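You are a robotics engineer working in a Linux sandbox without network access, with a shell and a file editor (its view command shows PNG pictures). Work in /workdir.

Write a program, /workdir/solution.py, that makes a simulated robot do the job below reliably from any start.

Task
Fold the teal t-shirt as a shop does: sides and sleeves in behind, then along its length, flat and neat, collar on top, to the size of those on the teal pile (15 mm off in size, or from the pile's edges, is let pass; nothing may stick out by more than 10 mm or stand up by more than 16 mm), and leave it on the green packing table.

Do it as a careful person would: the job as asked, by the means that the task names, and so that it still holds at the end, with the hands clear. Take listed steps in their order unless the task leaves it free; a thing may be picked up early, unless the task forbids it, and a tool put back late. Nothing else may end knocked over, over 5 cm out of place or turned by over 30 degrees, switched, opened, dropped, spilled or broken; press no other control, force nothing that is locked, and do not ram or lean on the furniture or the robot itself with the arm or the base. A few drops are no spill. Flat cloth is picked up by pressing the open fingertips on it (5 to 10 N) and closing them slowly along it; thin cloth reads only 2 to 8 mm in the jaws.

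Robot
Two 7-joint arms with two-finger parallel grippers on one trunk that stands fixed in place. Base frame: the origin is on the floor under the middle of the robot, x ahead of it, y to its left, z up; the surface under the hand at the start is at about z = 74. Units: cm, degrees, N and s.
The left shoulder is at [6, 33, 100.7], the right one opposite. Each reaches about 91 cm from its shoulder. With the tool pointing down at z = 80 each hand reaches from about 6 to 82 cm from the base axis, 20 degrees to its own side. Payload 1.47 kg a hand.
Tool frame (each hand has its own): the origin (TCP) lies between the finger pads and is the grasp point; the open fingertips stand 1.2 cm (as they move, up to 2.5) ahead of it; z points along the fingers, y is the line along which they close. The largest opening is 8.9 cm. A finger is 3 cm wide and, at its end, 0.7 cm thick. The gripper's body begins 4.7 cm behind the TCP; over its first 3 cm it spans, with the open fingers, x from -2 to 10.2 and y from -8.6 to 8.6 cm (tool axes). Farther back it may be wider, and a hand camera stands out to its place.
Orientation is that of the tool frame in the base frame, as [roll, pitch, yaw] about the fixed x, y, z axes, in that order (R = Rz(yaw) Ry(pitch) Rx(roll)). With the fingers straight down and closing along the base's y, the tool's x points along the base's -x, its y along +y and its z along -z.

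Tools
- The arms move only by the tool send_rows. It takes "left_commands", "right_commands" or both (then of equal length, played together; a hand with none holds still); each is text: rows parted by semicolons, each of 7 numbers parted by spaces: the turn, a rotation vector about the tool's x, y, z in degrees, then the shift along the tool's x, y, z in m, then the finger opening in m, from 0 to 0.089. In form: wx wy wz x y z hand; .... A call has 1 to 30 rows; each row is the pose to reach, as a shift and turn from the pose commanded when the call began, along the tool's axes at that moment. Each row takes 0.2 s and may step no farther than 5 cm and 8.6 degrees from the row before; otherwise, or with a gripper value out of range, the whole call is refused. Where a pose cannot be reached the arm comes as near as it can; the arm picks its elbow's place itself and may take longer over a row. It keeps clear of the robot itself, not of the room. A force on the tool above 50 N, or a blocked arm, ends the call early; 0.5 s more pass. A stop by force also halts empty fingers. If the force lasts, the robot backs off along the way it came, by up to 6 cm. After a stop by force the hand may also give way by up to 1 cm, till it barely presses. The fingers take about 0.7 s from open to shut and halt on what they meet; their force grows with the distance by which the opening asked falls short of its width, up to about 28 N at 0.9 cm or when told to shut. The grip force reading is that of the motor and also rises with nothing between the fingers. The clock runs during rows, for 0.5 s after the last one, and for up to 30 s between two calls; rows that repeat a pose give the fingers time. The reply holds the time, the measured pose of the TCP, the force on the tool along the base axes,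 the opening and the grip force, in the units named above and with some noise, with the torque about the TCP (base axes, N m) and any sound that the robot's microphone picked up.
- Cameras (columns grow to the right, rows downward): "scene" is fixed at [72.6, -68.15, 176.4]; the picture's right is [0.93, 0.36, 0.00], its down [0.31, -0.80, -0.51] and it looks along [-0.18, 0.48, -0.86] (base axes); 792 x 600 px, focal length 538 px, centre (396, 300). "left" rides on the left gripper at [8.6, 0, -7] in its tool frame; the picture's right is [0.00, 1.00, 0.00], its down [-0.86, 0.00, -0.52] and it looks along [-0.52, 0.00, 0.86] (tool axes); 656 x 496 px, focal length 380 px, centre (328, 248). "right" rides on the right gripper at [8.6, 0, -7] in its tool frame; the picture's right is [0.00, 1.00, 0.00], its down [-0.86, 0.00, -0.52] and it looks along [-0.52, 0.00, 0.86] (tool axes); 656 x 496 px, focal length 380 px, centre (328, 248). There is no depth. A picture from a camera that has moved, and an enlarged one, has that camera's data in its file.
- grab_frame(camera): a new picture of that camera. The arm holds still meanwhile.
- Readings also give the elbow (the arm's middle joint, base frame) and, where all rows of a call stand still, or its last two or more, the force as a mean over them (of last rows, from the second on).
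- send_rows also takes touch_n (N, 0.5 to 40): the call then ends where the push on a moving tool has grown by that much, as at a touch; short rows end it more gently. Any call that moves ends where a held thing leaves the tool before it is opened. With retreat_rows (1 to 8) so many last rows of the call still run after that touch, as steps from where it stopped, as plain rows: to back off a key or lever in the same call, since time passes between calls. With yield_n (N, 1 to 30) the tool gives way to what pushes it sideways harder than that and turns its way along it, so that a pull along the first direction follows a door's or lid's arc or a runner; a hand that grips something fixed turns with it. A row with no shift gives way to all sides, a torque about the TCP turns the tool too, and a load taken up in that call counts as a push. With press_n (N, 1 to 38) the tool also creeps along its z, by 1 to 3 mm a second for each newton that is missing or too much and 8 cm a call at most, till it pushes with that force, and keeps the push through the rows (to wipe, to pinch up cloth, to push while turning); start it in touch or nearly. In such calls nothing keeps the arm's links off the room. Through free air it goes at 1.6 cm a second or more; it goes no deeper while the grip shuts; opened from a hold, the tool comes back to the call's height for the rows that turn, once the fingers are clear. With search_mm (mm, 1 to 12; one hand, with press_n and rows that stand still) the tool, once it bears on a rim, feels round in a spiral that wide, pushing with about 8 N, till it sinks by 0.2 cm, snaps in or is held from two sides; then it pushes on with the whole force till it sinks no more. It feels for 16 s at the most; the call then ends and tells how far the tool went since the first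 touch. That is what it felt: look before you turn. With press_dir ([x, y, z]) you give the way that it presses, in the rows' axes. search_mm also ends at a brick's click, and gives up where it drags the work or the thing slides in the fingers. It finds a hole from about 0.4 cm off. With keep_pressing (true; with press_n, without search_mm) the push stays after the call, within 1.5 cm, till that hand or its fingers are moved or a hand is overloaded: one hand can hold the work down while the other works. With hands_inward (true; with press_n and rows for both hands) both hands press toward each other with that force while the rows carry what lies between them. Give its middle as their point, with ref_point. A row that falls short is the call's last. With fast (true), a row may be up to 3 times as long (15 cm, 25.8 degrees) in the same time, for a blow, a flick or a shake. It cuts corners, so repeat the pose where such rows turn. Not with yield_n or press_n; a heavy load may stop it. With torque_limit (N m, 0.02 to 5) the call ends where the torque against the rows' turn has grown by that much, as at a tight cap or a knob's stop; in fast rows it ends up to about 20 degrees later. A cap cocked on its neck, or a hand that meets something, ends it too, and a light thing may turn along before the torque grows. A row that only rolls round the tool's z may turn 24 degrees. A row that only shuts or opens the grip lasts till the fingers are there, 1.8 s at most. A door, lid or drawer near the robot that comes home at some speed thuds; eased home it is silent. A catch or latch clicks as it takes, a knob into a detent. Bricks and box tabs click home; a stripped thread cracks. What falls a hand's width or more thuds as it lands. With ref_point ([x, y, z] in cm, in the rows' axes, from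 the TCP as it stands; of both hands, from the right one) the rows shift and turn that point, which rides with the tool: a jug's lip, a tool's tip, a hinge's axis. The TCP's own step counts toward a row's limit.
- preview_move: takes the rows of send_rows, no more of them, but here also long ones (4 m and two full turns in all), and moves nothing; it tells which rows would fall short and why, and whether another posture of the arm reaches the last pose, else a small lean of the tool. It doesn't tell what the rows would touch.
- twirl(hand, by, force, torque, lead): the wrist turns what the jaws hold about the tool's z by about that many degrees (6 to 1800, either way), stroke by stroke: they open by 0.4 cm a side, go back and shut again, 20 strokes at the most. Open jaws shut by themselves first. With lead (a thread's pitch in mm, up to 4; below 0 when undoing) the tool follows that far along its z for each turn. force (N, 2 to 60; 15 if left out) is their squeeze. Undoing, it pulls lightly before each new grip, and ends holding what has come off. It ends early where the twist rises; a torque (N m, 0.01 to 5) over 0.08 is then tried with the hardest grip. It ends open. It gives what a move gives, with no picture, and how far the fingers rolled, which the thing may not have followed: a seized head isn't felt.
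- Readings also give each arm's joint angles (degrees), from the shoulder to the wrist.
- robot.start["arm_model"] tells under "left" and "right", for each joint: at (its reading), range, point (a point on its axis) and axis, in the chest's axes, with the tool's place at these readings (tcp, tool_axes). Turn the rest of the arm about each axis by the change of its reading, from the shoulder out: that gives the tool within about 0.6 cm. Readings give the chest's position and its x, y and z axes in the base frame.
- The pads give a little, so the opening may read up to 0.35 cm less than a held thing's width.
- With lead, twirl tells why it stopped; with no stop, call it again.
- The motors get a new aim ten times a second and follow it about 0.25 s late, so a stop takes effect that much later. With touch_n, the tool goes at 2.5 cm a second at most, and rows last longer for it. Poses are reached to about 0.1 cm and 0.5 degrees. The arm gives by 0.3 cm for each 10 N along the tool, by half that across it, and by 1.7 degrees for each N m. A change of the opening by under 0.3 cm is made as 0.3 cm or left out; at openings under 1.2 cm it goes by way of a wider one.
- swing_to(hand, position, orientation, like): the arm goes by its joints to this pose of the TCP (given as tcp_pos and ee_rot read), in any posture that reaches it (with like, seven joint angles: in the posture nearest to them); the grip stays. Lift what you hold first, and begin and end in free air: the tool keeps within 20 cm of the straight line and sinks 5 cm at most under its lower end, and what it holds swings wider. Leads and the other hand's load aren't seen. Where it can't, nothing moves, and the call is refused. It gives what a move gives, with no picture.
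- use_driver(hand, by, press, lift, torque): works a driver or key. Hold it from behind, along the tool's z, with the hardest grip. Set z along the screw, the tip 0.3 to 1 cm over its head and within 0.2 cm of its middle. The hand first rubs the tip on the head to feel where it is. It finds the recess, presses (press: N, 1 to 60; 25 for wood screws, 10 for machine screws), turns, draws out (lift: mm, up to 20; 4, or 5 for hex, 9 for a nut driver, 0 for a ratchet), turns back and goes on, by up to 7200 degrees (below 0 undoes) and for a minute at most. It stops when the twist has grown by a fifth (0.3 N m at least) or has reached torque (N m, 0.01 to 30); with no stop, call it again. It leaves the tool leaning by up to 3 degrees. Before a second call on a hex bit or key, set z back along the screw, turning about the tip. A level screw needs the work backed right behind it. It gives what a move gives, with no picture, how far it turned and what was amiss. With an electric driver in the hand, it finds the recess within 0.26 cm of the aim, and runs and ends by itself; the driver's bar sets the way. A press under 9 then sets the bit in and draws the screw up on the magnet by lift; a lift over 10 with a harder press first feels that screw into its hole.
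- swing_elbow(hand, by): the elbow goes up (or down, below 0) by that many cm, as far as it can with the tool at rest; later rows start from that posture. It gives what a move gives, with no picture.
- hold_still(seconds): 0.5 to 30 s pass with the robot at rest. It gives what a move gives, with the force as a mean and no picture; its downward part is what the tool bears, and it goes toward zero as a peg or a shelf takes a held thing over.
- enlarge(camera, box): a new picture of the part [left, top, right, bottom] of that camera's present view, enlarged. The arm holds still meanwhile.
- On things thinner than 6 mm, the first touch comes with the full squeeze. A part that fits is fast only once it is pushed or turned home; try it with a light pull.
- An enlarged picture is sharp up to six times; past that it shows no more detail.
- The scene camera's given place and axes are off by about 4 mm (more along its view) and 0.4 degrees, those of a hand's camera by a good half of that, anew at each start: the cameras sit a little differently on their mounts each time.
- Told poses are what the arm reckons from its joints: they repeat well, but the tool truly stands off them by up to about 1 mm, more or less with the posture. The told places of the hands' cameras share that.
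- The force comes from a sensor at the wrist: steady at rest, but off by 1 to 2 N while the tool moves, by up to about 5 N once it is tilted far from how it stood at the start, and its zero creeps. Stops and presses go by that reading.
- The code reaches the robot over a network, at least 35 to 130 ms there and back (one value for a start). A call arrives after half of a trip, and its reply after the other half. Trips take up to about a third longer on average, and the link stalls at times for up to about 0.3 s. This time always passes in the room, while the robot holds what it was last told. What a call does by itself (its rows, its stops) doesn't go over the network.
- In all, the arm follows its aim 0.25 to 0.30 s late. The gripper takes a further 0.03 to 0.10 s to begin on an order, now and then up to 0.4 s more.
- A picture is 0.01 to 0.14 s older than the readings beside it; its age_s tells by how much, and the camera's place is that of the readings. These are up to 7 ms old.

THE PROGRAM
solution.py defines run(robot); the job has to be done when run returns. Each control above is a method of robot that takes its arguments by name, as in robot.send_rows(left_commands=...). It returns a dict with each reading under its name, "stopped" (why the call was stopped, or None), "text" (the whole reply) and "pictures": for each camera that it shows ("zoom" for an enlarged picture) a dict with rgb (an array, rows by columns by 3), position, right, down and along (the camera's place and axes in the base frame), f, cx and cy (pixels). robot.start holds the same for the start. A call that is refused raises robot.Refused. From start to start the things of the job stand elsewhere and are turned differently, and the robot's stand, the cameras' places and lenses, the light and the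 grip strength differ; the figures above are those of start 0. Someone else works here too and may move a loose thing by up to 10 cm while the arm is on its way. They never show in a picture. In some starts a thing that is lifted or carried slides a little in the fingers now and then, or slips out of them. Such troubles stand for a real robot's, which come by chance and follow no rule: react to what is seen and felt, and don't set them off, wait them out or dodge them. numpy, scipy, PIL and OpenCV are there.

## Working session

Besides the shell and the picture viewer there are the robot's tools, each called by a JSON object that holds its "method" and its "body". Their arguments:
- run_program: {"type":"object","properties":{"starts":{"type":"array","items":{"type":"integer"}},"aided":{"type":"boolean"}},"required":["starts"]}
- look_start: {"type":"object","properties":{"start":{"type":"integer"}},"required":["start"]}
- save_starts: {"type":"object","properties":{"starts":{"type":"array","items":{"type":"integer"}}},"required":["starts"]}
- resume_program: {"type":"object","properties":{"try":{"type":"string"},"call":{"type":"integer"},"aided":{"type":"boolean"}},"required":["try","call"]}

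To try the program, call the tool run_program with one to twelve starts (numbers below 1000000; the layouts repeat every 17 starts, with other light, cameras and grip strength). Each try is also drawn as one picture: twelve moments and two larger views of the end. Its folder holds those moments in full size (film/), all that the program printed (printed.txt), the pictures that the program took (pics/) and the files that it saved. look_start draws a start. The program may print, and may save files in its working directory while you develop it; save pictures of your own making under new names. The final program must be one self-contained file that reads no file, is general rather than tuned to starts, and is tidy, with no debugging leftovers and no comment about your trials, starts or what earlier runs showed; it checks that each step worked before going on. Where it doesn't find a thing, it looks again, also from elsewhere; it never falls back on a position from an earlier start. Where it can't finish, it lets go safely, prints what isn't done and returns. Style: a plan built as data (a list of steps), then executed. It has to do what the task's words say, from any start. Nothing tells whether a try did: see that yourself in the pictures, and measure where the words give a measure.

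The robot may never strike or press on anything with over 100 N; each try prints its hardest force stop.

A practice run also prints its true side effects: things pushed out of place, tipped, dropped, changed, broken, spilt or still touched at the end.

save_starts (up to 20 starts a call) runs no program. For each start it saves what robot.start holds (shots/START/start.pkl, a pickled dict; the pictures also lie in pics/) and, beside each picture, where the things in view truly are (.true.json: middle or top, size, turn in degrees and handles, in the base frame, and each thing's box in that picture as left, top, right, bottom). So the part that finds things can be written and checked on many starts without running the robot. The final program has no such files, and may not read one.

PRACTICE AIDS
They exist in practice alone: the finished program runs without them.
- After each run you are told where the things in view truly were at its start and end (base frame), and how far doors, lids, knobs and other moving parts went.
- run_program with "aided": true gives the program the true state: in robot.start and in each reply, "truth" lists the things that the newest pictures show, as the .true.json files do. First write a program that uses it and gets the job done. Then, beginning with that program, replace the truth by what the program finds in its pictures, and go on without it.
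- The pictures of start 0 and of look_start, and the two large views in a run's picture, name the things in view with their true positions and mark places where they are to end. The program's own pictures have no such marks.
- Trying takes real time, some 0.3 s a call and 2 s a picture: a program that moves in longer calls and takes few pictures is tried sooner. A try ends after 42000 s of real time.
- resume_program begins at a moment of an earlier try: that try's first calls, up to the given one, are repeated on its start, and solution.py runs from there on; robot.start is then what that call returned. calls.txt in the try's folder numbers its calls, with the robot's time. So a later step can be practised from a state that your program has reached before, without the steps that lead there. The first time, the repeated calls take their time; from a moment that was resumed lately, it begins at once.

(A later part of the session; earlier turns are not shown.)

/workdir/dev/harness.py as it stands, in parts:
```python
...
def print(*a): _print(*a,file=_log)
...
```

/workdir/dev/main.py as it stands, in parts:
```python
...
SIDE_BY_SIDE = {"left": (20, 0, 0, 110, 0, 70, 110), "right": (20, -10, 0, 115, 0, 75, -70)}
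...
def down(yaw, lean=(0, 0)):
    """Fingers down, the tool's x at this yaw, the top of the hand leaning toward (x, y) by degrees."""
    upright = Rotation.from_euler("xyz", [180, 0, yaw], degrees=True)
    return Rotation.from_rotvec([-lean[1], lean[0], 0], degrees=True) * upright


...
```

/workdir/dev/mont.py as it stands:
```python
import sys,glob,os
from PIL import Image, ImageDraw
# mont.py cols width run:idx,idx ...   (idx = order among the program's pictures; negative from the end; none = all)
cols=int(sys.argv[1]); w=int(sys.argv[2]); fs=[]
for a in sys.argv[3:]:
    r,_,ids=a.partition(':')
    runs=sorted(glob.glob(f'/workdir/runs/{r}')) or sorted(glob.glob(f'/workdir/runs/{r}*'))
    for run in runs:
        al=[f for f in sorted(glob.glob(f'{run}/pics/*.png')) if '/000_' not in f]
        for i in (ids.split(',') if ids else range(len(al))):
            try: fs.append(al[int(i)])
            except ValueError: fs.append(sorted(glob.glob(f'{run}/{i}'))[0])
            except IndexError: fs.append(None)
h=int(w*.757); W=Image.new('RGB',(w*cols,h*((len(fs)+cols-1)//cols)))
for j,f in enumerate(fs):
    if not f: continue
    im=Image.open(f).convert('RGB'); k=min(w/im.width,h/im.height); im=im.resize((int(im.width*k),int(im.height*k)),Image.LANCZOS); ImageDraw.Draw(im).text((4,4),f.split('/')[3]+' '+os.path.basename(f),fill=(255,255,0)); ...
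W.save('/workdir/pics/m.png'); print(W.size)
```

```bash
cd /workdir && for k in 1 7 10 11; do echo "== $k"; grep -v "^TRUTH" runs/035_start$k/log.txt | tail -n 26 | cut -c1-210; done
```

```text
== 1
     r [34.27, 28.21, 76.88] [-174, 0, 179] F [-0.1, -0.3, 0.5] gap 3.92 gf 0.4 q [65, 61, 2, 56, -4, 69, -111]
#83 pinch<take t=115.7 real=1382 
     l [50.25, 26.21, 76.84] [174, 0, -1] F [0.1, 2.4, 6.2] gap 0.75 gf 12.4 q [-67, 57, 76, 129, -65, 55, 48]
     r [34.39, 26.35, 76.8] [-174, 1, 179] F [0.3, -0.8, 7.1] gap 0.64 gf 17.7 q [64, 56, 2, 66, -5, 64, -111]
#84 take<fold_length t=117.5 real=1423 
     l [49.96, 25.92, 77.78] [180, 0, -1] F [-0.1, 0.2, -0.7] gap 0.67 gf 11.0 q [-64, 53, 77, 128, -64, 58, 51]
     r [34.12, 25.98, 77.7] [-180, 0, 179] F [0.2, -0.5, 0.5] gap 0.61 gf 16.7 q [62, 49, 4, 77, -4, 54, -112]
#85 carry<fold t=121.8 real=1515 
     l [49.31, 0.13, 78.61] [-180, 0, -2] F [-0.7, 0.2, -0.4] gap 0.72 gf 11.9 q [-18, 56, 68, 106, -60, 64, 72]
     r [33.59, 0.84, 78.68] [-180, 0, 178] F [0.5, 0.1, 0.7] gap 0.61 gf 17.4 q [47, 12, 4, 136, -1, 32, -127]
#86 grab_frame left ['_rl2', 'fold']
#87 grab_frame right ['_rl2', 'fold']
HELD [0.72, 0.61] neck [41.4, 2.5, 76.5] mid [41.7, 3.7, 75.1]
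#88 release<_rl2 t=124.1 real=1552 
     l [49.68, 4.75, 77.54] [170, 0, -2] F [-0.5, 0.1, 2.2] gap 1.25 gf 0.1 q [-34, 58, 71, 117, -62, 52, 66]
     r [33.81, 5.48, 77.52] [-170, 0, 178] F [-0.4, 0.0, 1.5] gap 1.28 gf 0.2 q [54, 24, 2, 119, -8, 46, -116]
#89 release<_rl2 t=128.1 real=1618 
     l [49.46, 0.89, 76.86] [170, 0, -2] F [0.2, 1.8, 4.7] gap 8.61 gf 2.3 q [-26, 59, 68, 113, -62, 51, 70]
     r [33.53, 1.54, 76.93] [-170, 0, 178] F [0.1, 0.6, 1.8] gap 8.87 gf 1.3 q [52, 20, 1, 127, -9, 43, -117]
#90 release<_rl2 t=129.1 real=1631 STOP stopped in row 2 (left hand): the held thing left the tool; the commanded pose is now the measured one
     l [49.45, 0.87, 81.66] [170, 0, -2] F [0.1, -0.5, -0.8] gap 8.79 gf 0.0 q [-30, 56, 74, 113, -58, 55, 68]
     r [33.63, 1.44, 81.75] [-170, 0, 178] F [-0.1, 0.1, 0.3] gap 8.84 gf 0.0 q [51, 13, 2, 126, -8, 50, -119]
Stopped: an arm did not arrive (stopped in row 2 (left hand): the held thing left the tool; the commanded pose is now the measured one). Not done: fold the collar end over onto the hem; pat it flat; e; leave it
#91 rise<let_go t=130.5 real=1632 
     l [49.41, 0.86, 92.04] [170, 0, -2] F [-0.1, -0.3, -1.0] gap 8.79 gf 0.1 q [-35, 50, 86, 109, -48, 66, 64]
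     r [33.65, 1.43, 92.01] [-170, 0, 178] F [0.1, -0.2, -0.2] gap 8.84 gf 0.1 q [50, 4, 3, 119, -6, 66, -122]
== 7
#74 go<park_right t=108.2 real=1467 
     r [40.03, -25.01, 100.08] [180, 0, 90] F [-0.2, 0.3, -0.4] gap 7.72 gf 0.1 q [36, -27, -20, 135, -9, 70, -68]
#75 go<view t=111.5 real=1470 
     l [43.48, 9.37, 117.0] [180, -22, 90] F [-0.5, -0.6, 1.1] gap 4.0 gf 0.1 q [55, 9, -15, 72, -16, 112, 126]
#76 view<search t=113.1 real=1471 
     l [43.36, 9.35, 117.0] [180, -22, 90] F [-0.1, -0.6, 1.0] gap 8.87 gf 0.1 q [55, 9, -15, 73, -16, 112, 126]
#77 grab_frame left ['view', 'search']
OUT near [9.0, 8.9, 8.9, 8.8, 8.8, 8.5, 8.5, 8.3, 8.4] far [8.9, 9.1, 9.2, 9.3, 9.0, 8.4, 5.9, 4.1, -5.6] v [ 0.1 36.5] area 578
#78 go<fold_length t=116.3 real=1475 
     l [49.82, 21.43, 94.0] [-180, 0, 0] F [-0.3, 0.0, 0.3] gap 8.87 gf 0.0 q [-66, 52, 101, 119, -52, 81, 54]
#79 fold_length<perform t=119.7 real=1478 
     r [30.78, 23.76, 91.93] [-180, 0, 180] F [-0.4, 0.8, -0.6] gap 4.11 gf 0.2 q [64, 32, 3, 82, -2, 67, -113]
#80 hover<take t=121.9 real=1481 
     l [45.86, 23.43, 86.24] [180, 0, 0] F [-0.1, -0.2, 0.3] gap 4.08 gf 0.1 q [-69, 77, 102, 132, -72, 90, 64]
     r [33.89, 25.8, 86.49] [-180, 0, -180] F [-0.7, 0.2, -0.5] gap 4.11 gf 0.0 q [63, 41, 3, 75, -2, 64, -115]
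#81 grab_frame left ['take', 'fold_length']
  shift [-0.07 -0.38] edge [45.8 26.6]
#82 grab_frame right ['take', 'fold_length']
  shift [-0.38 -0.05] edge [33.8 28.9]
#83 pinch<take t=124.1 real=1497 
     l [45.74, 23.24, 78.83] [174, 0, 0] F [0.0, 0.1, 0.0] gap 4.08 gf 0.0 q [-73, 89, 93, 136, -85, 86, 63]
     r [33.54, 25.9, 80.36] [-176, 0, -180] F [-0.4, 0.1, -0.3] gap 4.11 gf 0.0 q [64, 49, 2, 70, -4, 64, -113]
Stopped: an arm did not arrive (out of reach). Not done: fold the collar end over onto the hem; pat it flat; e; leave it at the pile's size, with the hands clear.
#84 rise<let_go t=125.5 real=1507 
     l [45.74, 23.31, 92.01] [174, 0, 0] F [0.1, -0.1, -0.4] gap 4.08 gf 0.2 q [-70, 82, 112, 129, -68, 96, 63]
     r [32.19, 23.15, 92.11] [-176, 0, -180] F [-0.2, 0.1, -0.1] gap 4.11 gf 0.1 q [64, 36, 3, 74, -3, 74, -114]
== 10
     r [37.13, -5.89, 76.71] [-180, 0, 95] F [-2.3, -0.6, 6.8] gap 0.49 gf 18.6 q [29, 12, 11, 141, -4, 27, -51]
#18 take<take_side t=25.2 real=263 
     l [26.79, 20.81, 77.57] [180, 0, 127] F [0.7, 0.0, 0.0] gap 0.42 gf 8.3 q [38, -20, -10, 175, -8, 25, 163]
     r [37.17, -6.11, 77.41] [180, 0, 95] F [0.1, 0.4, 0.2] gap 0.49 gf 18.3 q [30, 11, 11, 141, -5, 28, -50]
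NOTE forced slip right
#19 carry<draw_to_work_place t=26.5 real=378 
     l [24.55, 21.82, 77.62] [-160, 0, 122] F [0.8, -0.3, 0.0] gap 0.42 gf 8.3 q [46, -17, -30, 169, 10, 39, 131]
     r [33.8, -5.62, 77.59] [-160, 0, 90] F [0.4, 0.3, 0.2] gap 0.46 gf 17.8 q [24, 16, 15, 131, 11, 50, -60]
#20 carry<draw_to_work_place t=29.4 real=487 
     r [33.87, -5.66, 80.1] [-160, 0, 90] F [0.0, 0.1, 0.2] gap 0.0 gf 22.8 q [24, 13, 15, 131, 11, 53, -60]
NOTE gap 0.0
#21 carry<draw_to_work_place t=31.1 real=545 
     l [21.85, 22.36, 77.79] [-176, 0, 122] F [0.5, -0.1, -0.1] gap 0.42 gf 8.3 q [57, -40, -44, 181, -39, 39, 175]
     r [29.54, -5.08, 77.86] [-180, 0, 90] F [-0.1, -0.1, 0.6] gap 0.0 gf 23.0 q [32, 3, 17, 151, -2, 26, -39]
#22 grab_frame left ['_rl2', 'lay_back']
HELD [0.42, 0.0] neck [40.9, 31.7, 74.2] mid [41.8, 14.0, 74.3]
#23 release<_rl2 t=32.6 real=584 
     l [21.88, 22.3, 77.91] [-176, 0, 122] F [0.2, 0.0, 0.0] gap 2.01 gf 0.0 q [57, -40, -43, 181, -38, 40, 176]
Stopped: an arm did not arrive (out of reach). Not done: fold in the near side and sleeve; fold in the far side and sleeve; s; fold the collar end over onto the hem; pat it flat; e; leave it at the pile's size,
#24 let_go<run t=33.5 real=599 
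     r [29.54, -5.1, 77.83] [-180, 0, 90] F [0.0, 0.0, 0.4] gap 0.0 gf 23.5 q [32, 3, 17, 151, -1, 27, -39]
#25 let_go<run t=35.4 real=634 
     r [29.56, -5.03, 77.81] [-180, 0, 90] F [-0.1, -0.1, 0.4] gap 3.99 gf 0.0 q [32, 3, 17, 150, -2, 27, -39]
#26 rise<let_go t=37.0 real=655 
     l [32.4, 15.01, 92.0] [-177, 0, 122] F [0.8, 0.0, 0.3] gap 1.33 gf 0.0 q [59, -28, -25, 149, -10, 59, 164]
     r [29.51, -5.0, 92.03] [-180, 0, 90] F [-0.1, 0.0, -0.3] gap 3.99 gf 0.1 q [33, -18, 16, 142, 6, 55, -45]
== 11
     l [31.75, 17.14, 86.29] [180, 0, 121] F [0.1, 0.2, 0.1] gap 3.23 gf 0.1 q [59, -27, -29, 158, -18, 47, 166]
#26 grab_frame left ['take', 'take_side']
  shift [ 0.22 -0.38] edge [30.1 16.1]
#27 grab_frame right ['_rl2', 'lay_back']
HELD [3.23, 0.48] neck [52.6, 26.3, 74.2] mid [52.5, 8.4, 74.3]
#28 release<_rl2 t=34.0 real=534 
     r [41.77, -9.9, 77.05] [-170, 0, 88] F [0.1, 0.0, 0.9] gap 1.33 gf 0.1 q [24, 17, 6, 130, 6, 41, -62]
#29 release<_rl2 t=37.4 real=612 
     r [39.67, -9.82, 76.93] [-170, 0, 88] F [1.6, -1.3, 5.9] gap 5.47 gf 0.9 q [25, 15, 7, 134, 6, 39, -61]
#30 release<_rl2 t=38.6 real=629 
     r [39.41, -9.86, 81.71] [-170, 0, 89] F [0.4, -0.1, 0.5] gap 5.44 gf 0.0 q [24, 8, 8, 133, 7, 48, -61]
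Looking again: the shirt does not lie as it was seen.
#31 rise<let_go t=39.9 real=630 
     l [33.2, 16.25, 92.09] [-180, 0, 121] F [0.0, 0.3, -0.1] gap 3.23 gf 0.0 q [60, -30, -27, 150, -16, 58, 165]
     r [39.37, -9.87, 92.04] [-170, 0, 89] F [0.2, -0.2, 0.1] gap 5.44 gf 0.0 q [24, -2, 8, 126, 7, 65, -60]
#32 go<park_right t=41.4 real=631 
     r [40.01, -25.04, 99.96] [180, 0, 90] F [0.1, -0.2, -0.1] gap 5.44 gf 0.1 q [36, -26, -20, 135, -9, 70, -68]
#33 go<view t=43.1 real=633 
     l [50.05, 19.96, 102.01] [-180, 0, 121] F [-0.1, -0.5, 0.0] gap 3.23 gf 0.1 q [33, -4, -16, 112, -1, 72, 138]
#34 go<view t=44.4 real=635 
     l [49.97, 20.0, 102.01] [180, -22, 90] F [-0.1, 0.2, 0.0] gap 3.23 gf 0.1 q [37, 3, -11, 105, -19, 82, 120]
#35 go<view t=46.4 real=637 
     l [55.02, 31.93, 107.99] [180, -22, 90] F [0.0, 0.4, -0.3] gap 3.23 gf 0.1 q [28, 4, -17, 95, -20, 85, 103]
#36 go<view t=48.2 real=639 
     l [55.0, 32.01, 107.97] [180, -22, 90] F [0.0, 0.2, -0.3] gap 3.23 gf 0.1 q [28, 4, -17, 95, -20, 85, 103]
Stopped: the left arm finds no way. Not done: fold in the near side and sleeve; fold in the far side and sleeve; s; fold the collar end over onto the hem; pat it flat; e; leave it at the pile's size, with the h
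```

View /workdir/pics/end.png

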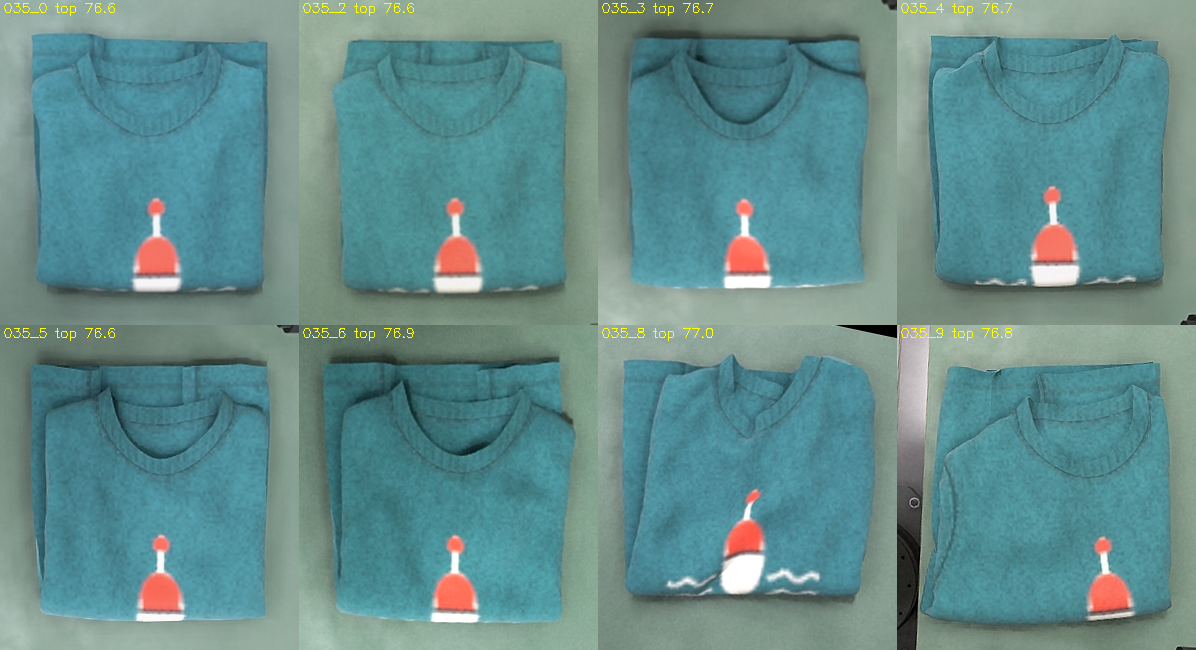

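View /workdir/pics/strip.png

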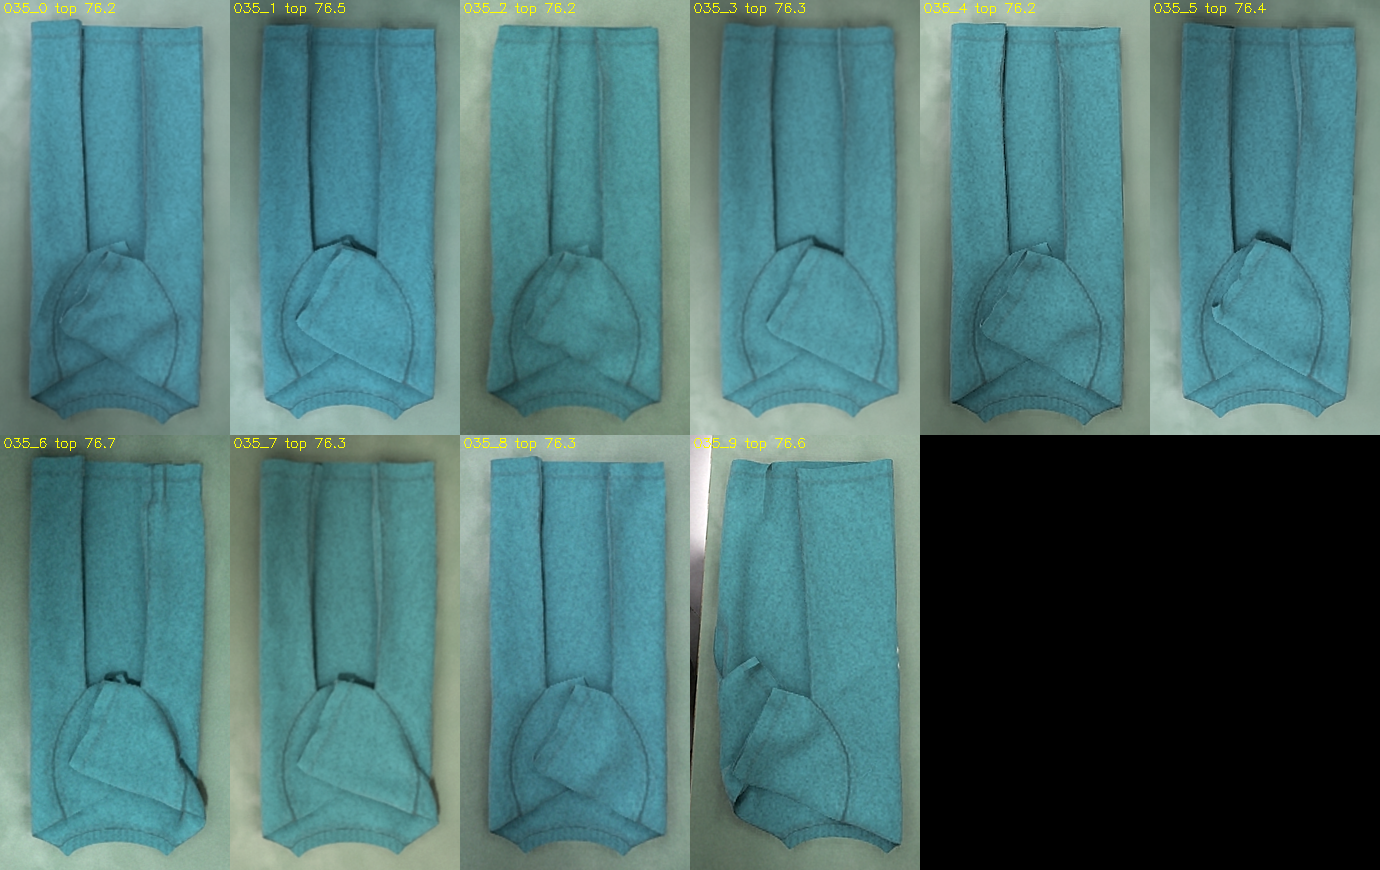

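```bash
cd /workdir && grep -v "^TRUTH" runs/035_start7/log.txt | sed -n '/^#33/,/^#52/p' | cut -c1-170; echo; grep -v "^TRUTH" runs/035_start3/log.txt | sed -n '/^#33/,/^#52/p' | cut -c1-170 | grep -E "^#|  l |HELD|shift"; python3 dev/mont.py 4 420 035_start7:9,10,11,12,13,14,15,16 035_start3:9,10,11,12,13,14,15,16 034_start2012:7,9,10,11
```

```text
#33 hover<take t=47.9 real=816 
     l [62.7, 21.11, 86.27] [-180, 0, 58] F [-0.2, -0.2, 0.5] gap 2.99 gf 0.0 q [28, 28, -19, 98, 11, 56, 63]
     r [54.72, -5.38, 86.47] [180, 0, 89] F [-0.1, 0.2, 0.3] gap 2.99 gf 0.0 q [41, 24, -14, 104, 7, 53, -64]
#34 grab_frame right ['take', 'take_side']
  shift [-0.4  -0.21] edge [56.2 -5.4]
#35 grab_frame left ['take', 'take_side']
  shift [-0.   -0.06] edge [64.3 20.2]
#36 pinch<take t=50.2 real=832 
     l [62.76, 21.08, 76.85] [180, 0, 58] F [-0.7, -0.4, 1.3] gap 2.99 gf 0.2 q [27, 37, -17, 101, 14, 43, 61]
     r [54.34, -5.55, 76.75] [-180, 0, 89] F [-0.4, 0.0, 0.8] gap 3.04 gf 0.1 q [42, 33, -13, 107, 11, 41, -66]
#37 pinch<take t=52.6 real=870 
     l [61.78, 21.72, 76.7] [180, 0, 58] F [1.5, -1.1, 5.6] gap 0.44 gf 22.5 q [27, 36, -17, 104, 14, 42, 60]
     r [53.25, -5.47, 76.74] [180, 0, 88] F [1.8, 0.0, 4.8] gap 0.36 gf 8.0 q [42, 31, -13, 111, 11, 39, -65]
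#38 take<take_side t=53.6 real=901 
     l [61.38, 21.88, 77.4] [-180, 0, 58] F [-0.4, -0.1, 0.4] gap 0.44 gf 22.4 q [26, 34, -17, 104, 14, 44, 60]
     r [52.76, -5.54, 77.37] [-180, 0, 88] F [-0.1, 0.7, -0.2] gap 0.36 gf 8.5 q [42, 30, -13, 111, 10, 40, -65]
#39 carry<fold t=57.4 real=1067 
     l [40.32, 22.32, 78.29] [180, 0, 119] F [-0.1, -0.3, 0.6] gap 0.44 gf 21.8 q [44, 1, -27, 152, 1, 27, 136]
     r [45.99, -5.38, 77.88] [170, 0, 89] F [0.1, 0.4, 0.4] gap 0.36 gf 8.4 q [54, 18, -18, 132, -2, 22, -49]
#40 grab_frame right ['_rl2', 'fold']
#41 grab_frame left ['_rl2', 'fold']
HELD [0.44, 0.36] neck [42.1, 30.6, 74.2] mid [41.7, 12.8, 74.7]
#42 release<_rl2 t=59.9 real=1102 
     l [43.47, 24.35, 77.23] [-170, 0, 120] F [-0.5, -0.2, 1.3] gap 1.33 gf 0.0 q [39, 12, -28, 139, 20, 40, 114]
     r [47.59, -5.45, 77.1] [-170, 0, 89] F [0.0, 0.7, 2.7] gap 1.24 gf 0.1 q [44, 28, -14, 113, 16, 49, -68]
#43 release<_rl2 t=63.3 real=1157 
     l [40.6, 22.64, 76.81] [-171, 0, 119] F [0.0, 0.8, 4.1] gap 7.57 gf 1.1 q [42, 8, -27, 145, 18, 36, 118]
     r [45.54, -5.29, 76.91] [-171, 0, 89] F [1.3, -0.1, 4.6] gap 5.59 gf 1.1 q [46, 26, -13, 117, 15, 46, -67]
#44 release<_rl2 t=64.3 real=1168 
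     l [40.58, 22.68, 81.75] [-170, 0, 119] F [-0.7, -0.5, -0.1] gap 7.51 gf 0.0 q [42, 0, -29, 144, 10, 45, 125]
     r [45.31, -5.44, 81.64] [-169, 0, 89] F [0.0, -0.3, 0.1] gap 5.47 gf 0.1 q [45, 21, -14, 116, 13, 54, -65]
#45 rise<park_right t=65.6 real=1169 
     l [40.64, 22.65, 92.09] [-170, 0, 119] F [-0.4, 0.0, 0.2] gap 7.51 gf 0.1 q [40, -13, -26, 136, 2, 63, 133]
     r [45.31, -5.38, 92.1] [-169, 0, 89] F [-0.2, 0.1, -0.3] gap 5.53 gf 0.1 q [45, 12, -14, 109, 9, 69, -61]
#46 go<park_right t=67.9 real=1171 
     r [40.05, -24.89, 99.96] [-180, 0, 90] F [0.2, 0.3, -0.2] gap 5.47 gf 0.1 q [35, -26, -18, 135, -9, 70, -69]
#47 go<view t=69.9 real=1173 
     l [43.16, 9.4, 117.0] [-180, -22, 90] F [-0.4, -0.5, 1.1] gap 7.51 gf 0.1 q [51, 9, -10, 73, -16, 113, 127]
#48 view<search t=71.1 real=1174 
     l [43.17, 9.44, 116.97] [180, -22, 90] F [-0.3, -0.7, 0.9] gap 8.87 gf 0.2 q [51, 8, -10, 74, -16, 112, 127]
#49 grab_frame left ['view', 'search']
OUT near [8.0, 8.0, 8.1, 8.2, 8.2, 8.0, 8.0, 8.1, 7.9] far [9.4, 9.5, 9.6, 9.7, 9.4, 9.2, 9.2, 9.2, 9.7] v [-0.3 39.7] area 673
#50 view<_survey t=72.6 real=1176 
     l [37.71, 9.57, 112.02] [-180, -22, 90] F [-0.4, -0.6, 1.0] gap 8.87 gf 0.0 q [54, -3, -7, 95, -16, 104, 135]
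#51 grab_frame left ['view', '_survey']
#52 view<_survey t=74.0 real=1177 

#33 view<search t=45.1 real=676 
     l [43.55, 9.79, 116.93] [-180, -22, 90] F [0.0, -0.1, 0.1] gap 8.88 gf 0.1 q [52, 9, -11, 73, -16, 112, 126]
#34 grab_frame left ['view', 'search']
#35 view<search t=46.4 real=677 
     l [43.31, 9.7, 117.03] [180, -22, 90] F [0.1, 0.1, -0.1] gap 8.88 gf 0.0 q [52, 8, -11, 74, -16, 112, 126]
#36 grab_frame left ['view', 'search']
#37 hover<take t=49.3 real=681 
     l [62.24, 21.22, 86.29] [180, 0, 58] F [0.1, 0.0, 0.0] gap 2.97 gf 0.1 q [29, 27, -20, 100, 11, 55, 62]
#38 grab_frame right ['take', 'take_side']
  shift [ 0.39 -0.23] edge [55.9 -4.9]
#39 grab_frame left ['take', 'take_side']
  shift [0.23 0.17] edge [63.9 20.2]
#40 pinch<take t=51.0 real=692 
     l [62.54, 21.42, 76.8] [-180, 0, 58] F [0.2, 0.0, 0.1] gap 2.97 gf 0.0 q [27, 37, -17, 102, 15, 44, 60]
#41 pinch<take t=53.9 real=757 
     l [61.68, 21.91, 76.6] [180, 0, 58] F [1.4, -0.9, 5.9] gap 0.45 gf 28.0 q [27, 35, -17, 105, 15, 42, 59]
#42 take<take_side t=54.9 real=791 
     l [61.11, 22.27, 77.24] [-179, 0, 58] F [0.2, -0.1, 0.0] gap 0.36 gf 27.7 q [27, 34, -18, 105, 14, 44, 60]
#43 carry<fold t=58.6 real=938 
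     l [41.51, 22.76, 78.32] [-180, 0, 119] F [0.0, 0.0, -0.1] gap 0.36 gf 27.9 q [44, 3, -28, 150, 3, 27, 132]
#44 grab_frame right ['_rl2', 'fold']
#45 grab_frame left ['_rl2', 'fold']
HELD [0.36, 0.39] neck [42.0, 31.1, 74.2] mid [42.0, 13.3, 74.7]
#46 release<_rl2 t=61.2 real=977 
     l [44.59, 24.71, 77.2] [-170, 0, 119] F [0.0, -0.2, 0.7] gap 1.32 gf 0.1 q [39, 14, -29, 137, 20, 40, 113]
#47 release<_rl2 t=64.6 real=1029 
     l [41.82, 22.98, 76.66] [-171, 0, 120] F [0.8, 1.6, 4.4] gap 7.53 gf 1.0 q [42, 11, -28, 143, 20, 36, 117]
#48 release<_rl2 t=65.8 real=1042 
     l [41.68, 23.07, 81.74] [-169, 0, 119] F [0.1, 0.0, -0.4] gap 7.48 gf 0.1 q [42, 2, -30, 141, 11, 46, 122]
#49 rise<park_right t=67.0 real=1043 
     l [41.63, 23.08, 91.97] [-169, 0, 119] F [0.1, 0.1, -0.5] gap 7.45 gf 0.0 q [40, -11, -28, 134, 2, 63, 131]
#50 go<park_right t=68.7 real=1045 
#51 go<view t=70.7 real=1046 
     l [43.59, 9.68, 117.03] [-180, -22, 90] F [0.1, -0.2, 0.0] gap 7.45 gf 0.0 q [51, 9, -11, 73, -16, 112, 126]
#52 view<search t=71.9 real=1047 
(1680, 1585)
```

View /workdir/pics/m.png

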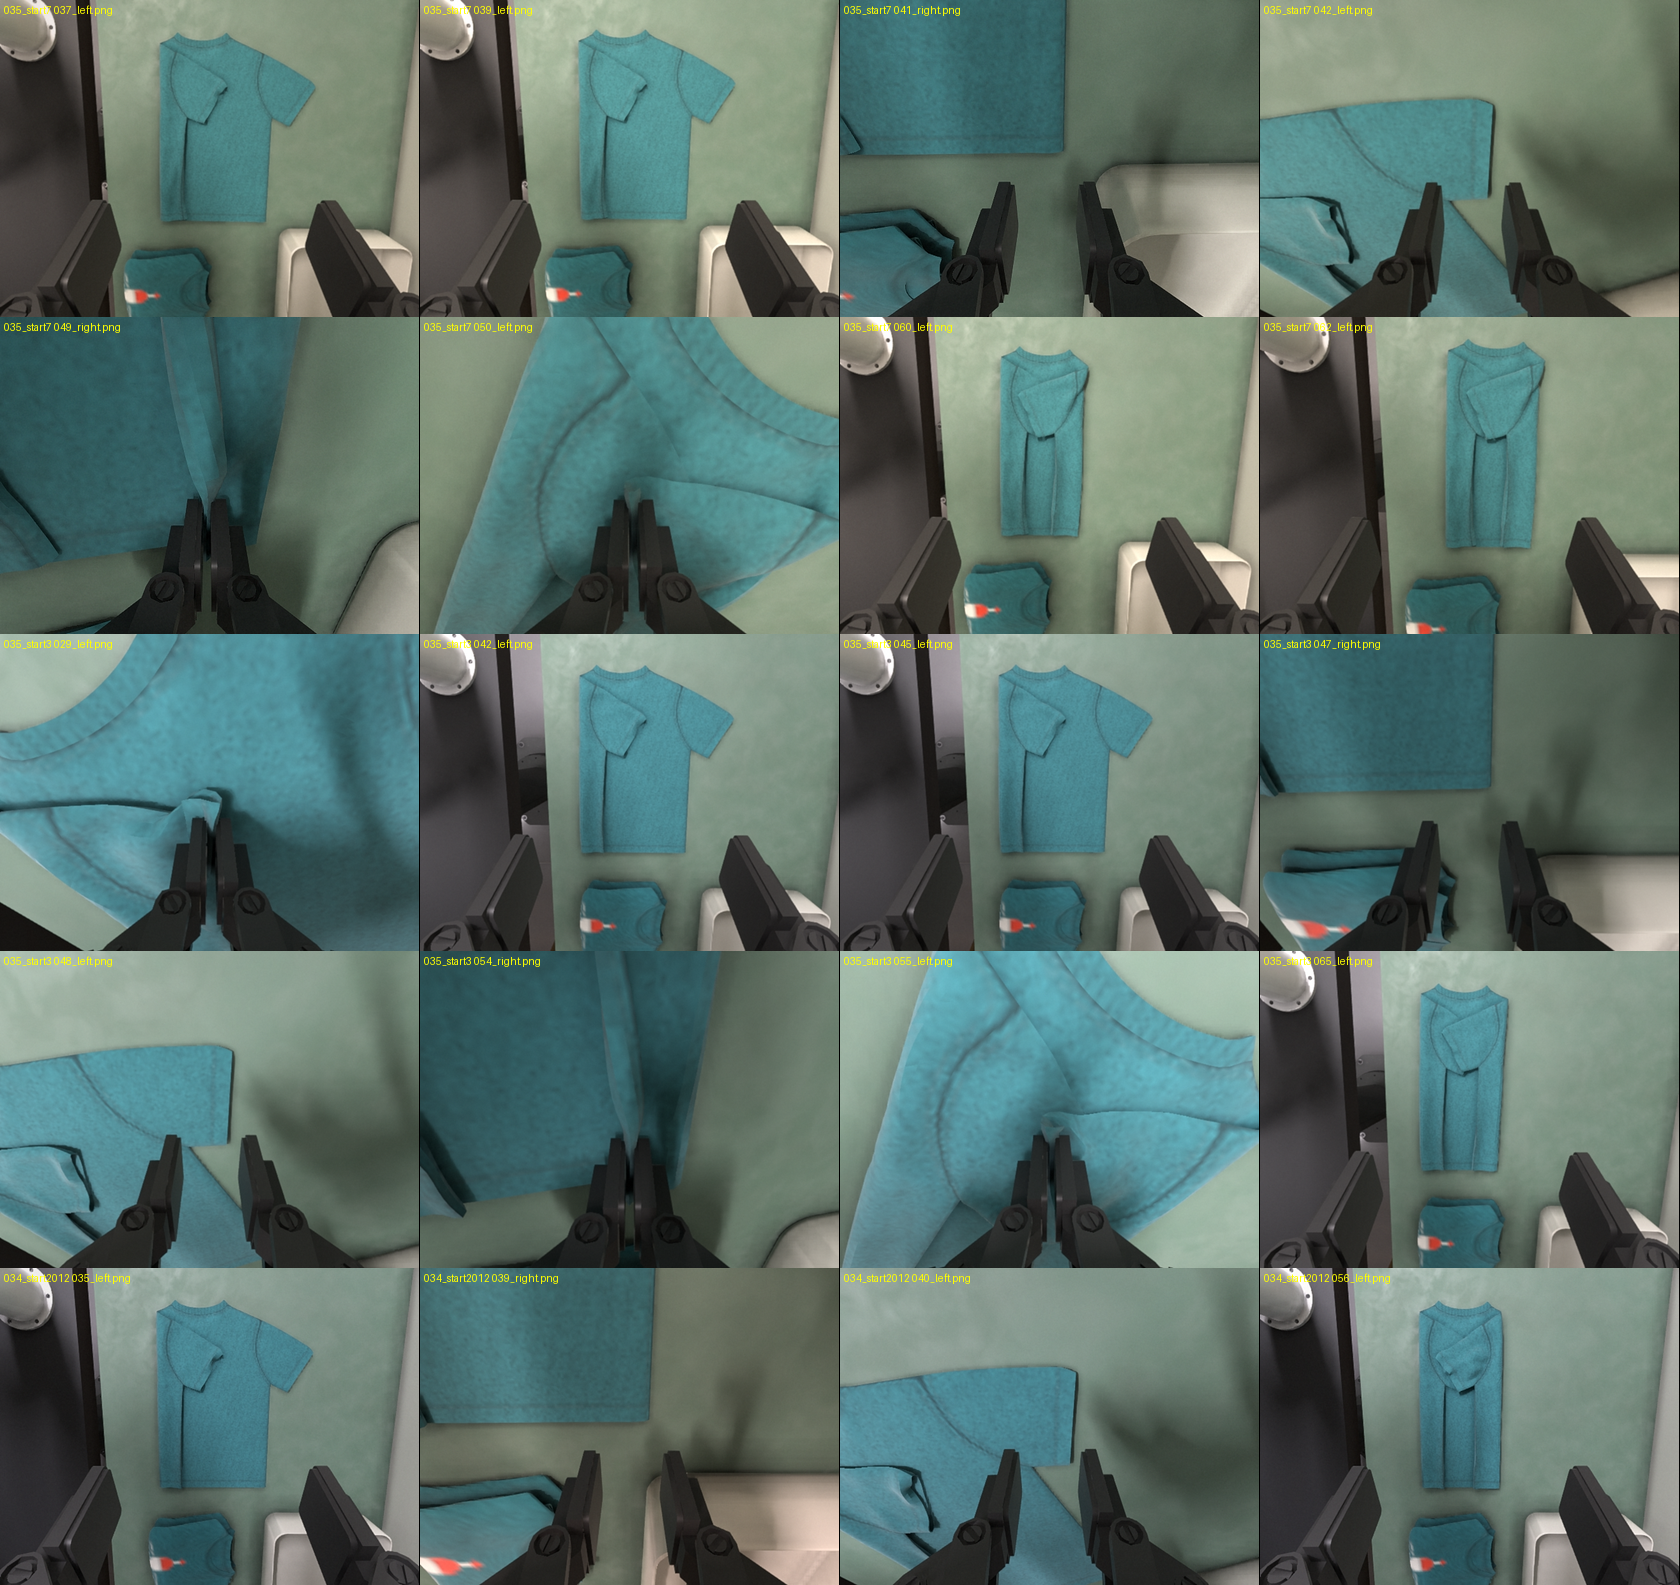

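```bash
cd /workdir && cat dev/show.py; for r in 026 027 028 029 030 031 032 033; do f=$(ls -d runs/${r}_* | head -1); echo $r $(ls -d runs/${r}_* | wc -l) $(grep -h "^CUFF = " $f/solution.py); done; python3 dev/show.py strip '03[123]*' >/dev/null; python3 -c "
from PIL import Image; im=Image.open('/workdir/pics/strip.png'); print(im.size)"
```

```text
import sys,glob,pickle; sys.path[:0]=['/workdir/dev']
import numpy as np, cv2, main as S
from PIL import Image
def ortho(path,vs,heights):
    ps,o,v,t=pickle.load(open(path,'rb')); F=S.Frame(o,v); G=S.grid(F,(-11.5,11.5),vs); k=1.0 if vs[1]>30 else 1.3
    G2=cv2.resize(G,None,fx=k,fy=k)
    im=cv2.remap(ps[0]['rgb'],(S.to_pixels(ps[0],np.dstack([G2,np.full(G2.shape[:2],75. if vs[1]>30 else 75.5)]))-.5).astype(np.float32),None,cv2.INTER_CUBIC)
    im=np.clip(im*(150/np.percentile(im[...,1],70)),0,255).astype(np.uint8)
    cv2.putText(im,path.split('/')[3].replace('start','')+(f" top {t['top_z']}" if t else ''),(3,12),0,.45,(255,255,0),1)
    if not heights: return im
    H=S.height_map(ps,G,np.arange(73.6,79.6,.1)); Z=np.where(np.isnan(H),74.3,H); Z=cv2.medianBlur(Z.astype(np.float32),5)
    col=cv2.applyColorMap(np.clip((Z-74)/4.5*255,0,255).astype(np.uint8),cv2.COLORMAP_TURBO)[...,::-1].copy(); col[np.isnan(H)]//=3
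    col=cv2.resize(col,im.shape[1::-1])
    for r in range(35,Z.shape[0],30):
        for c in range(40,Z.shape[1]-30,30):
            if not np.isnan(H[r,c]): cv2.putText(col,f'{H[r,c]-74:.1f}',(int(c*k)-9,int(r*k)+4),0,.36,(0,0,0),1)
    return np.vstack([im,col])
if __name__=='__main__':
    tag=sys.argv[1]; out=[]; hs='-h' in sys.argv
    for a in sys.argv[2:]:
        for run in sorted(glob.glob(f'/workdir/runs/{a}')):
            for f in sorted(glob.glob(f'{run}/survey_{tag}*.pkl')): out.append(ortho(f,(-2.5,41) if tag=='strip' else (-3,22),hs))
    n=min(len(out),(8 if len(out)<9 else 6) if tag=='strip' else 4 if len(out) in(7,8) else 6); out+=[out[0]*0]*(-len(out)%n)
    Image.fromarray(np.vstack([np.hstack(out[i:i+n]) for i in range(0,len(out),n)])).save(f'/workdir/pics/{tag}.png')
026 8 CUFF = Style(opening=3.0, lap=0.35, tilt=0, least=0.32, arc=7.5, slack=2.7, lean=0,
027 12 CUFF = Style(opening=3.0, lap=0.35, tilt=0, least=0.32, arc=7.5, slack=1.7, lean=0,
028 12 CUFF = Style(opening=3.0, lap=0.35, tilt=0, least=0.32, arc=5.0, bow=2.2, slack=1.7, lean=0,
029 12 CUFF = Style(opening=3.0, lap=0.35, tilt=0, least=0.32, arc=5.0, slack=1.7, lean=0,
030 10 CUFF = Style(opening=3.0, lap=0.35, tilt=0, least=0.32, arc=5.0, slack=1.7, lean=0, pin=4.0, low=0.4, sweep=7.5, rise=5)
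031 1 CUFF = Style(opening=3.0, lap=0.35, tilt=0, least=0.32, arc=5.0, slack=1.7, lean=0, pin=4.0, low=0.4, sweep=7.5, rise=5)
032 10 CUFF = Style(opening=3.0, lap=0.35, tilt=0, least=0.32, arc=5.0, slack=1.7, lean=0, pin=4.0, sweep=7.5)
033 12 CUFF = Style(opening=3.0, lap=0.35, tilt=0, least=0.32, arc=5.0, slack=1.7, lean=0, pin=4.0, sweep=7.5)
(1380, 1740)
```

View /workdir/pics/strip.png

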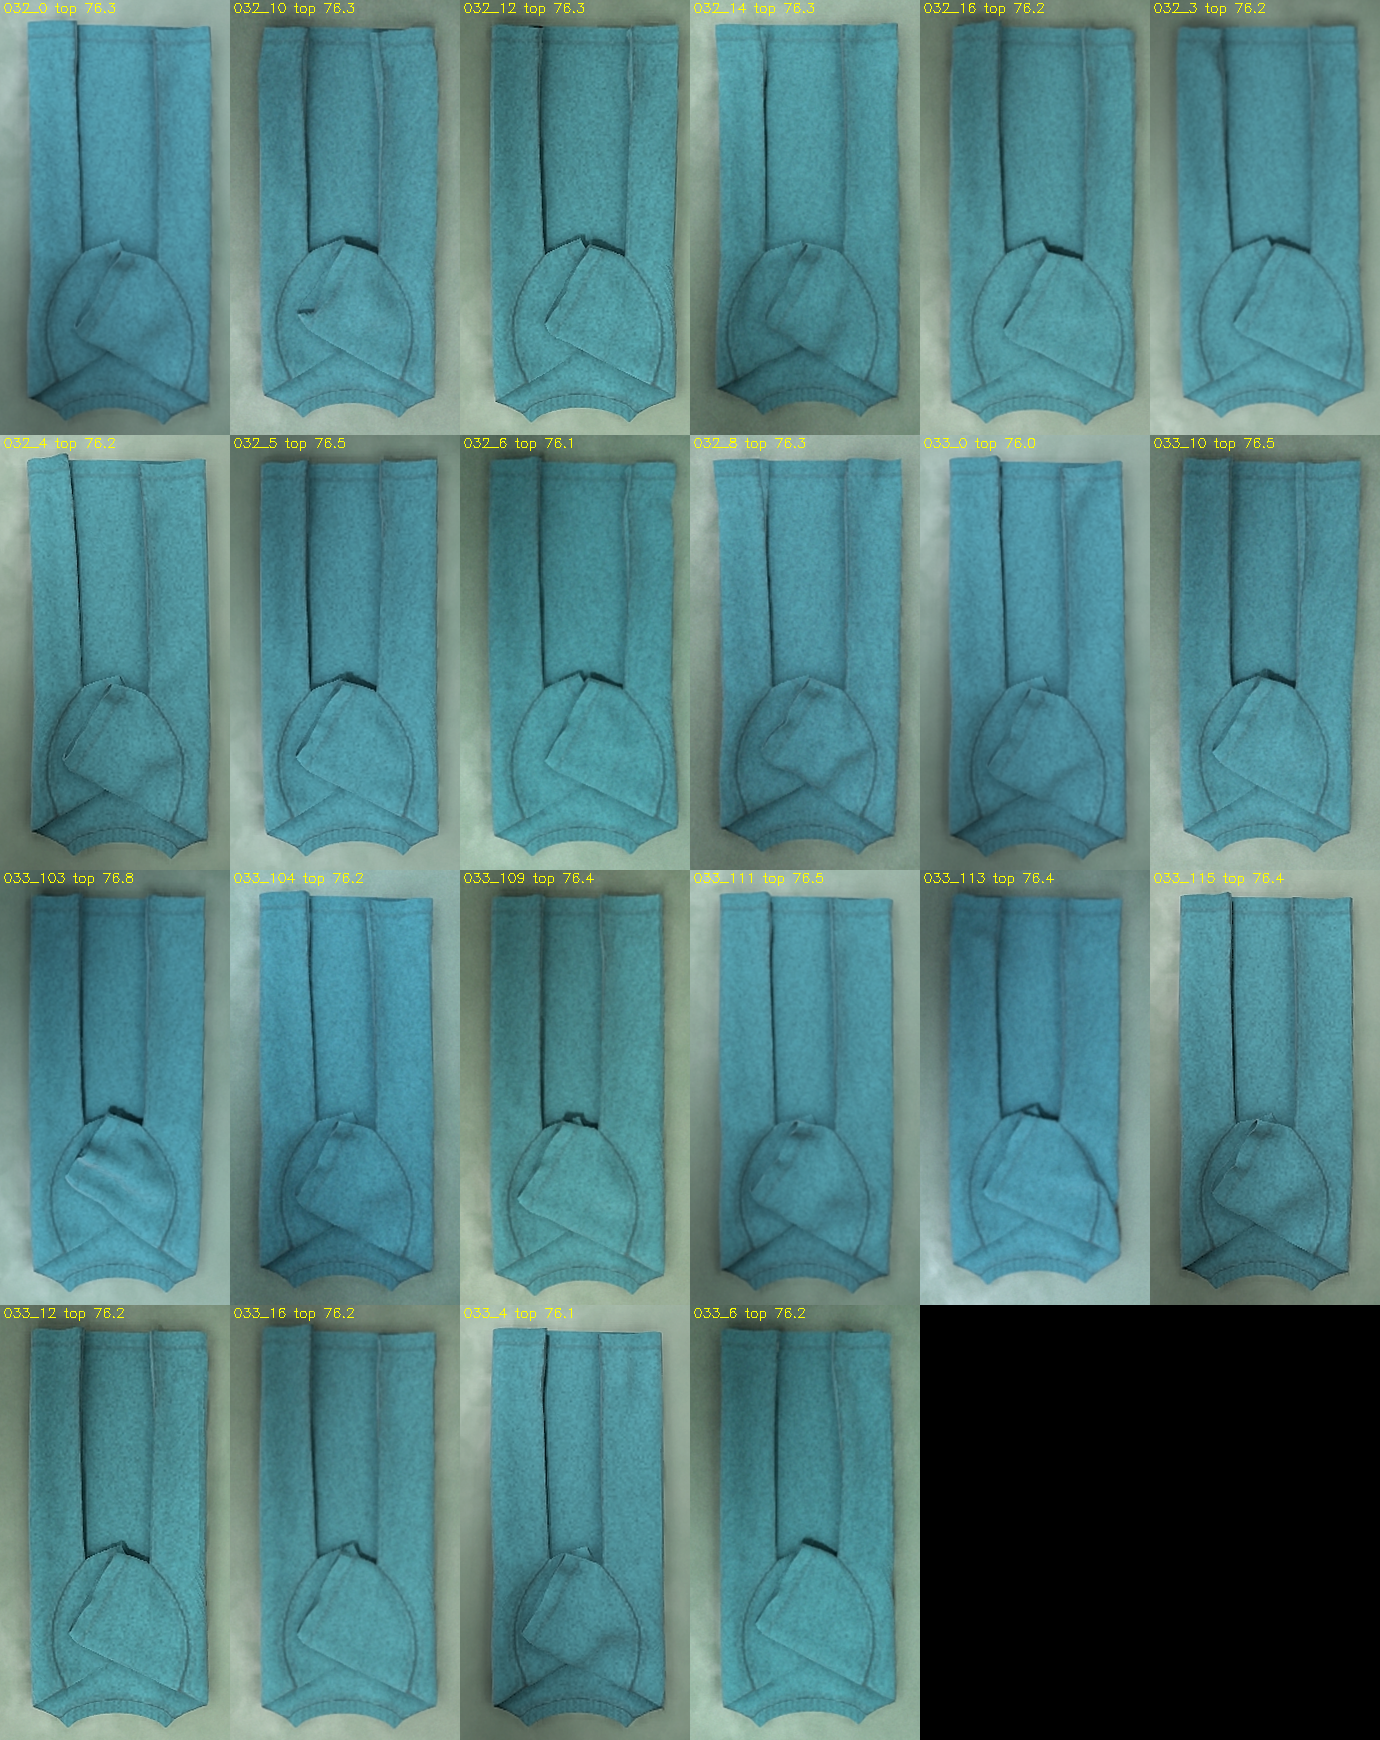

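```bash
cd /workdir && cat dev/kin.py | head -70
```

```text
import pickle, numpy as np
from scipy.spatial.transform import Rotation as Rot
from scipy.optimize import least_squares
S=pickle.load(open('/workdir/shots/0/start.pkl','rb')); M=S['arm_model']; C=np.array(S['chest position'])
def rod(a,t):
    K=np.array([[0,-a[2],a[1]],[a[2],0,-a[0]],[-a[1],a[0],0]]); return np.eye(3)+np.sin(t)*K+(1-np.cos(t))*K@K
def fk(h,q):
    m=M[h]; R=np.eye(3); t=np.zeros(3); pts=[];ax=[]
    for i in range(7):
        p=np.array(m['point'][i]); a=np.array(m['axis'][i]); a=a/np.linalg.norm(a)
        pts.append(R@p+t+C); ax.append(R@a)
        Ri=rod(a,np.radians(q[i]-m['at'][i])); t=R@(p-Ri@p)+t; R=R@Ri
    return R@np.array(m['tcp'])+t+C, R@np.array(m['tool_axes']).T, np.array(pts),np.array(ax)
def ik(h,p,R,q0,w=.002):
    lo,hi=np.array(M[h]['range']).T
    def f(q):
        P,Q,_,_=fk(h,q); return np.r_[P-p,Rot.from_matrix(Q@R.as_matrix().T).as_rotvec(degrees=True)*.5,w*(q-q0)]
    r=least_squares(f,np.clip(q0,lo+1,hi-1),bounds=(lo,hi)); return r.x,np.linalg.norm(r.fun[:6])
```

```bash
cd /workdir && cat > /tmp/k.py <<'E'
import sys; sys.path[:0]=['/workdir/dev']
import numpy as np, kin, main as S
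print(kin.M['left']['range'])
for hand,H,ys in(('left',53,(35,28,20,14,8,2,-4,-10)),('left',34,(30,20,10,0,-8)),('right',38,(-10,-20,-30,-40))):
    print(hand,H)
    for y in ys:
        ok=[]
        for x in range(24,70,2):
            q,e=kin.ik(hand,np.array([x,y-3,S.TABLE+H-10]),S.down(90,(0,-22)),np.array(S.SIDE_BY_SIDE[hand],float))
            if e<.1: ok.append(x)
        sh=np.array([6,33 if hand=='left' else -33])
        print('  place y',y,'x',ok[:1],ok[-1:],'dist',ok and np.linalg.norm(np.array([ok[-1],y-3])-sh).round(1))
E
python3 /tmp/k.py
```

```text
[[-175.0, 175.0], [-116.0, 118.0], [-175.0, 175.0], [-3.0, 181.0], [-175.0, 175.0], [-95.0, 178.0], [-175.0, 175.0]]
left 53
  place y 35 x [24] [64] dist 58.0
  place y 28 x [24] [62] dist 56.6
  place y 20 x [24] [58] dist 54.4
  place y 14 x [24] [54] dist 52.8
  place y 8 x [24] [50] dist 52.2
  place y 2 x [24] [44] dist 51.0
  place y -4 x [24] [34] dist 48.8
  place y -10 x [] [] dist []
left 34
  place y 30 x [24] [68] dist 62.3
  place y 20 x [24] [68] dist 64.0
  place y 10 x [24] [64] dist 63.6
  place y 0 x [24] [56] dist 61.6
  place y -8 x [24] [48] dist 60.8
right 38
  place y -10 x [24] [68] dist 65.1
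  place y -20 x [24] [68] dist 62.8
  place y -30 x [24] [68] dist 62.0
  place y -40 x [24] [68] dist 62.8
```

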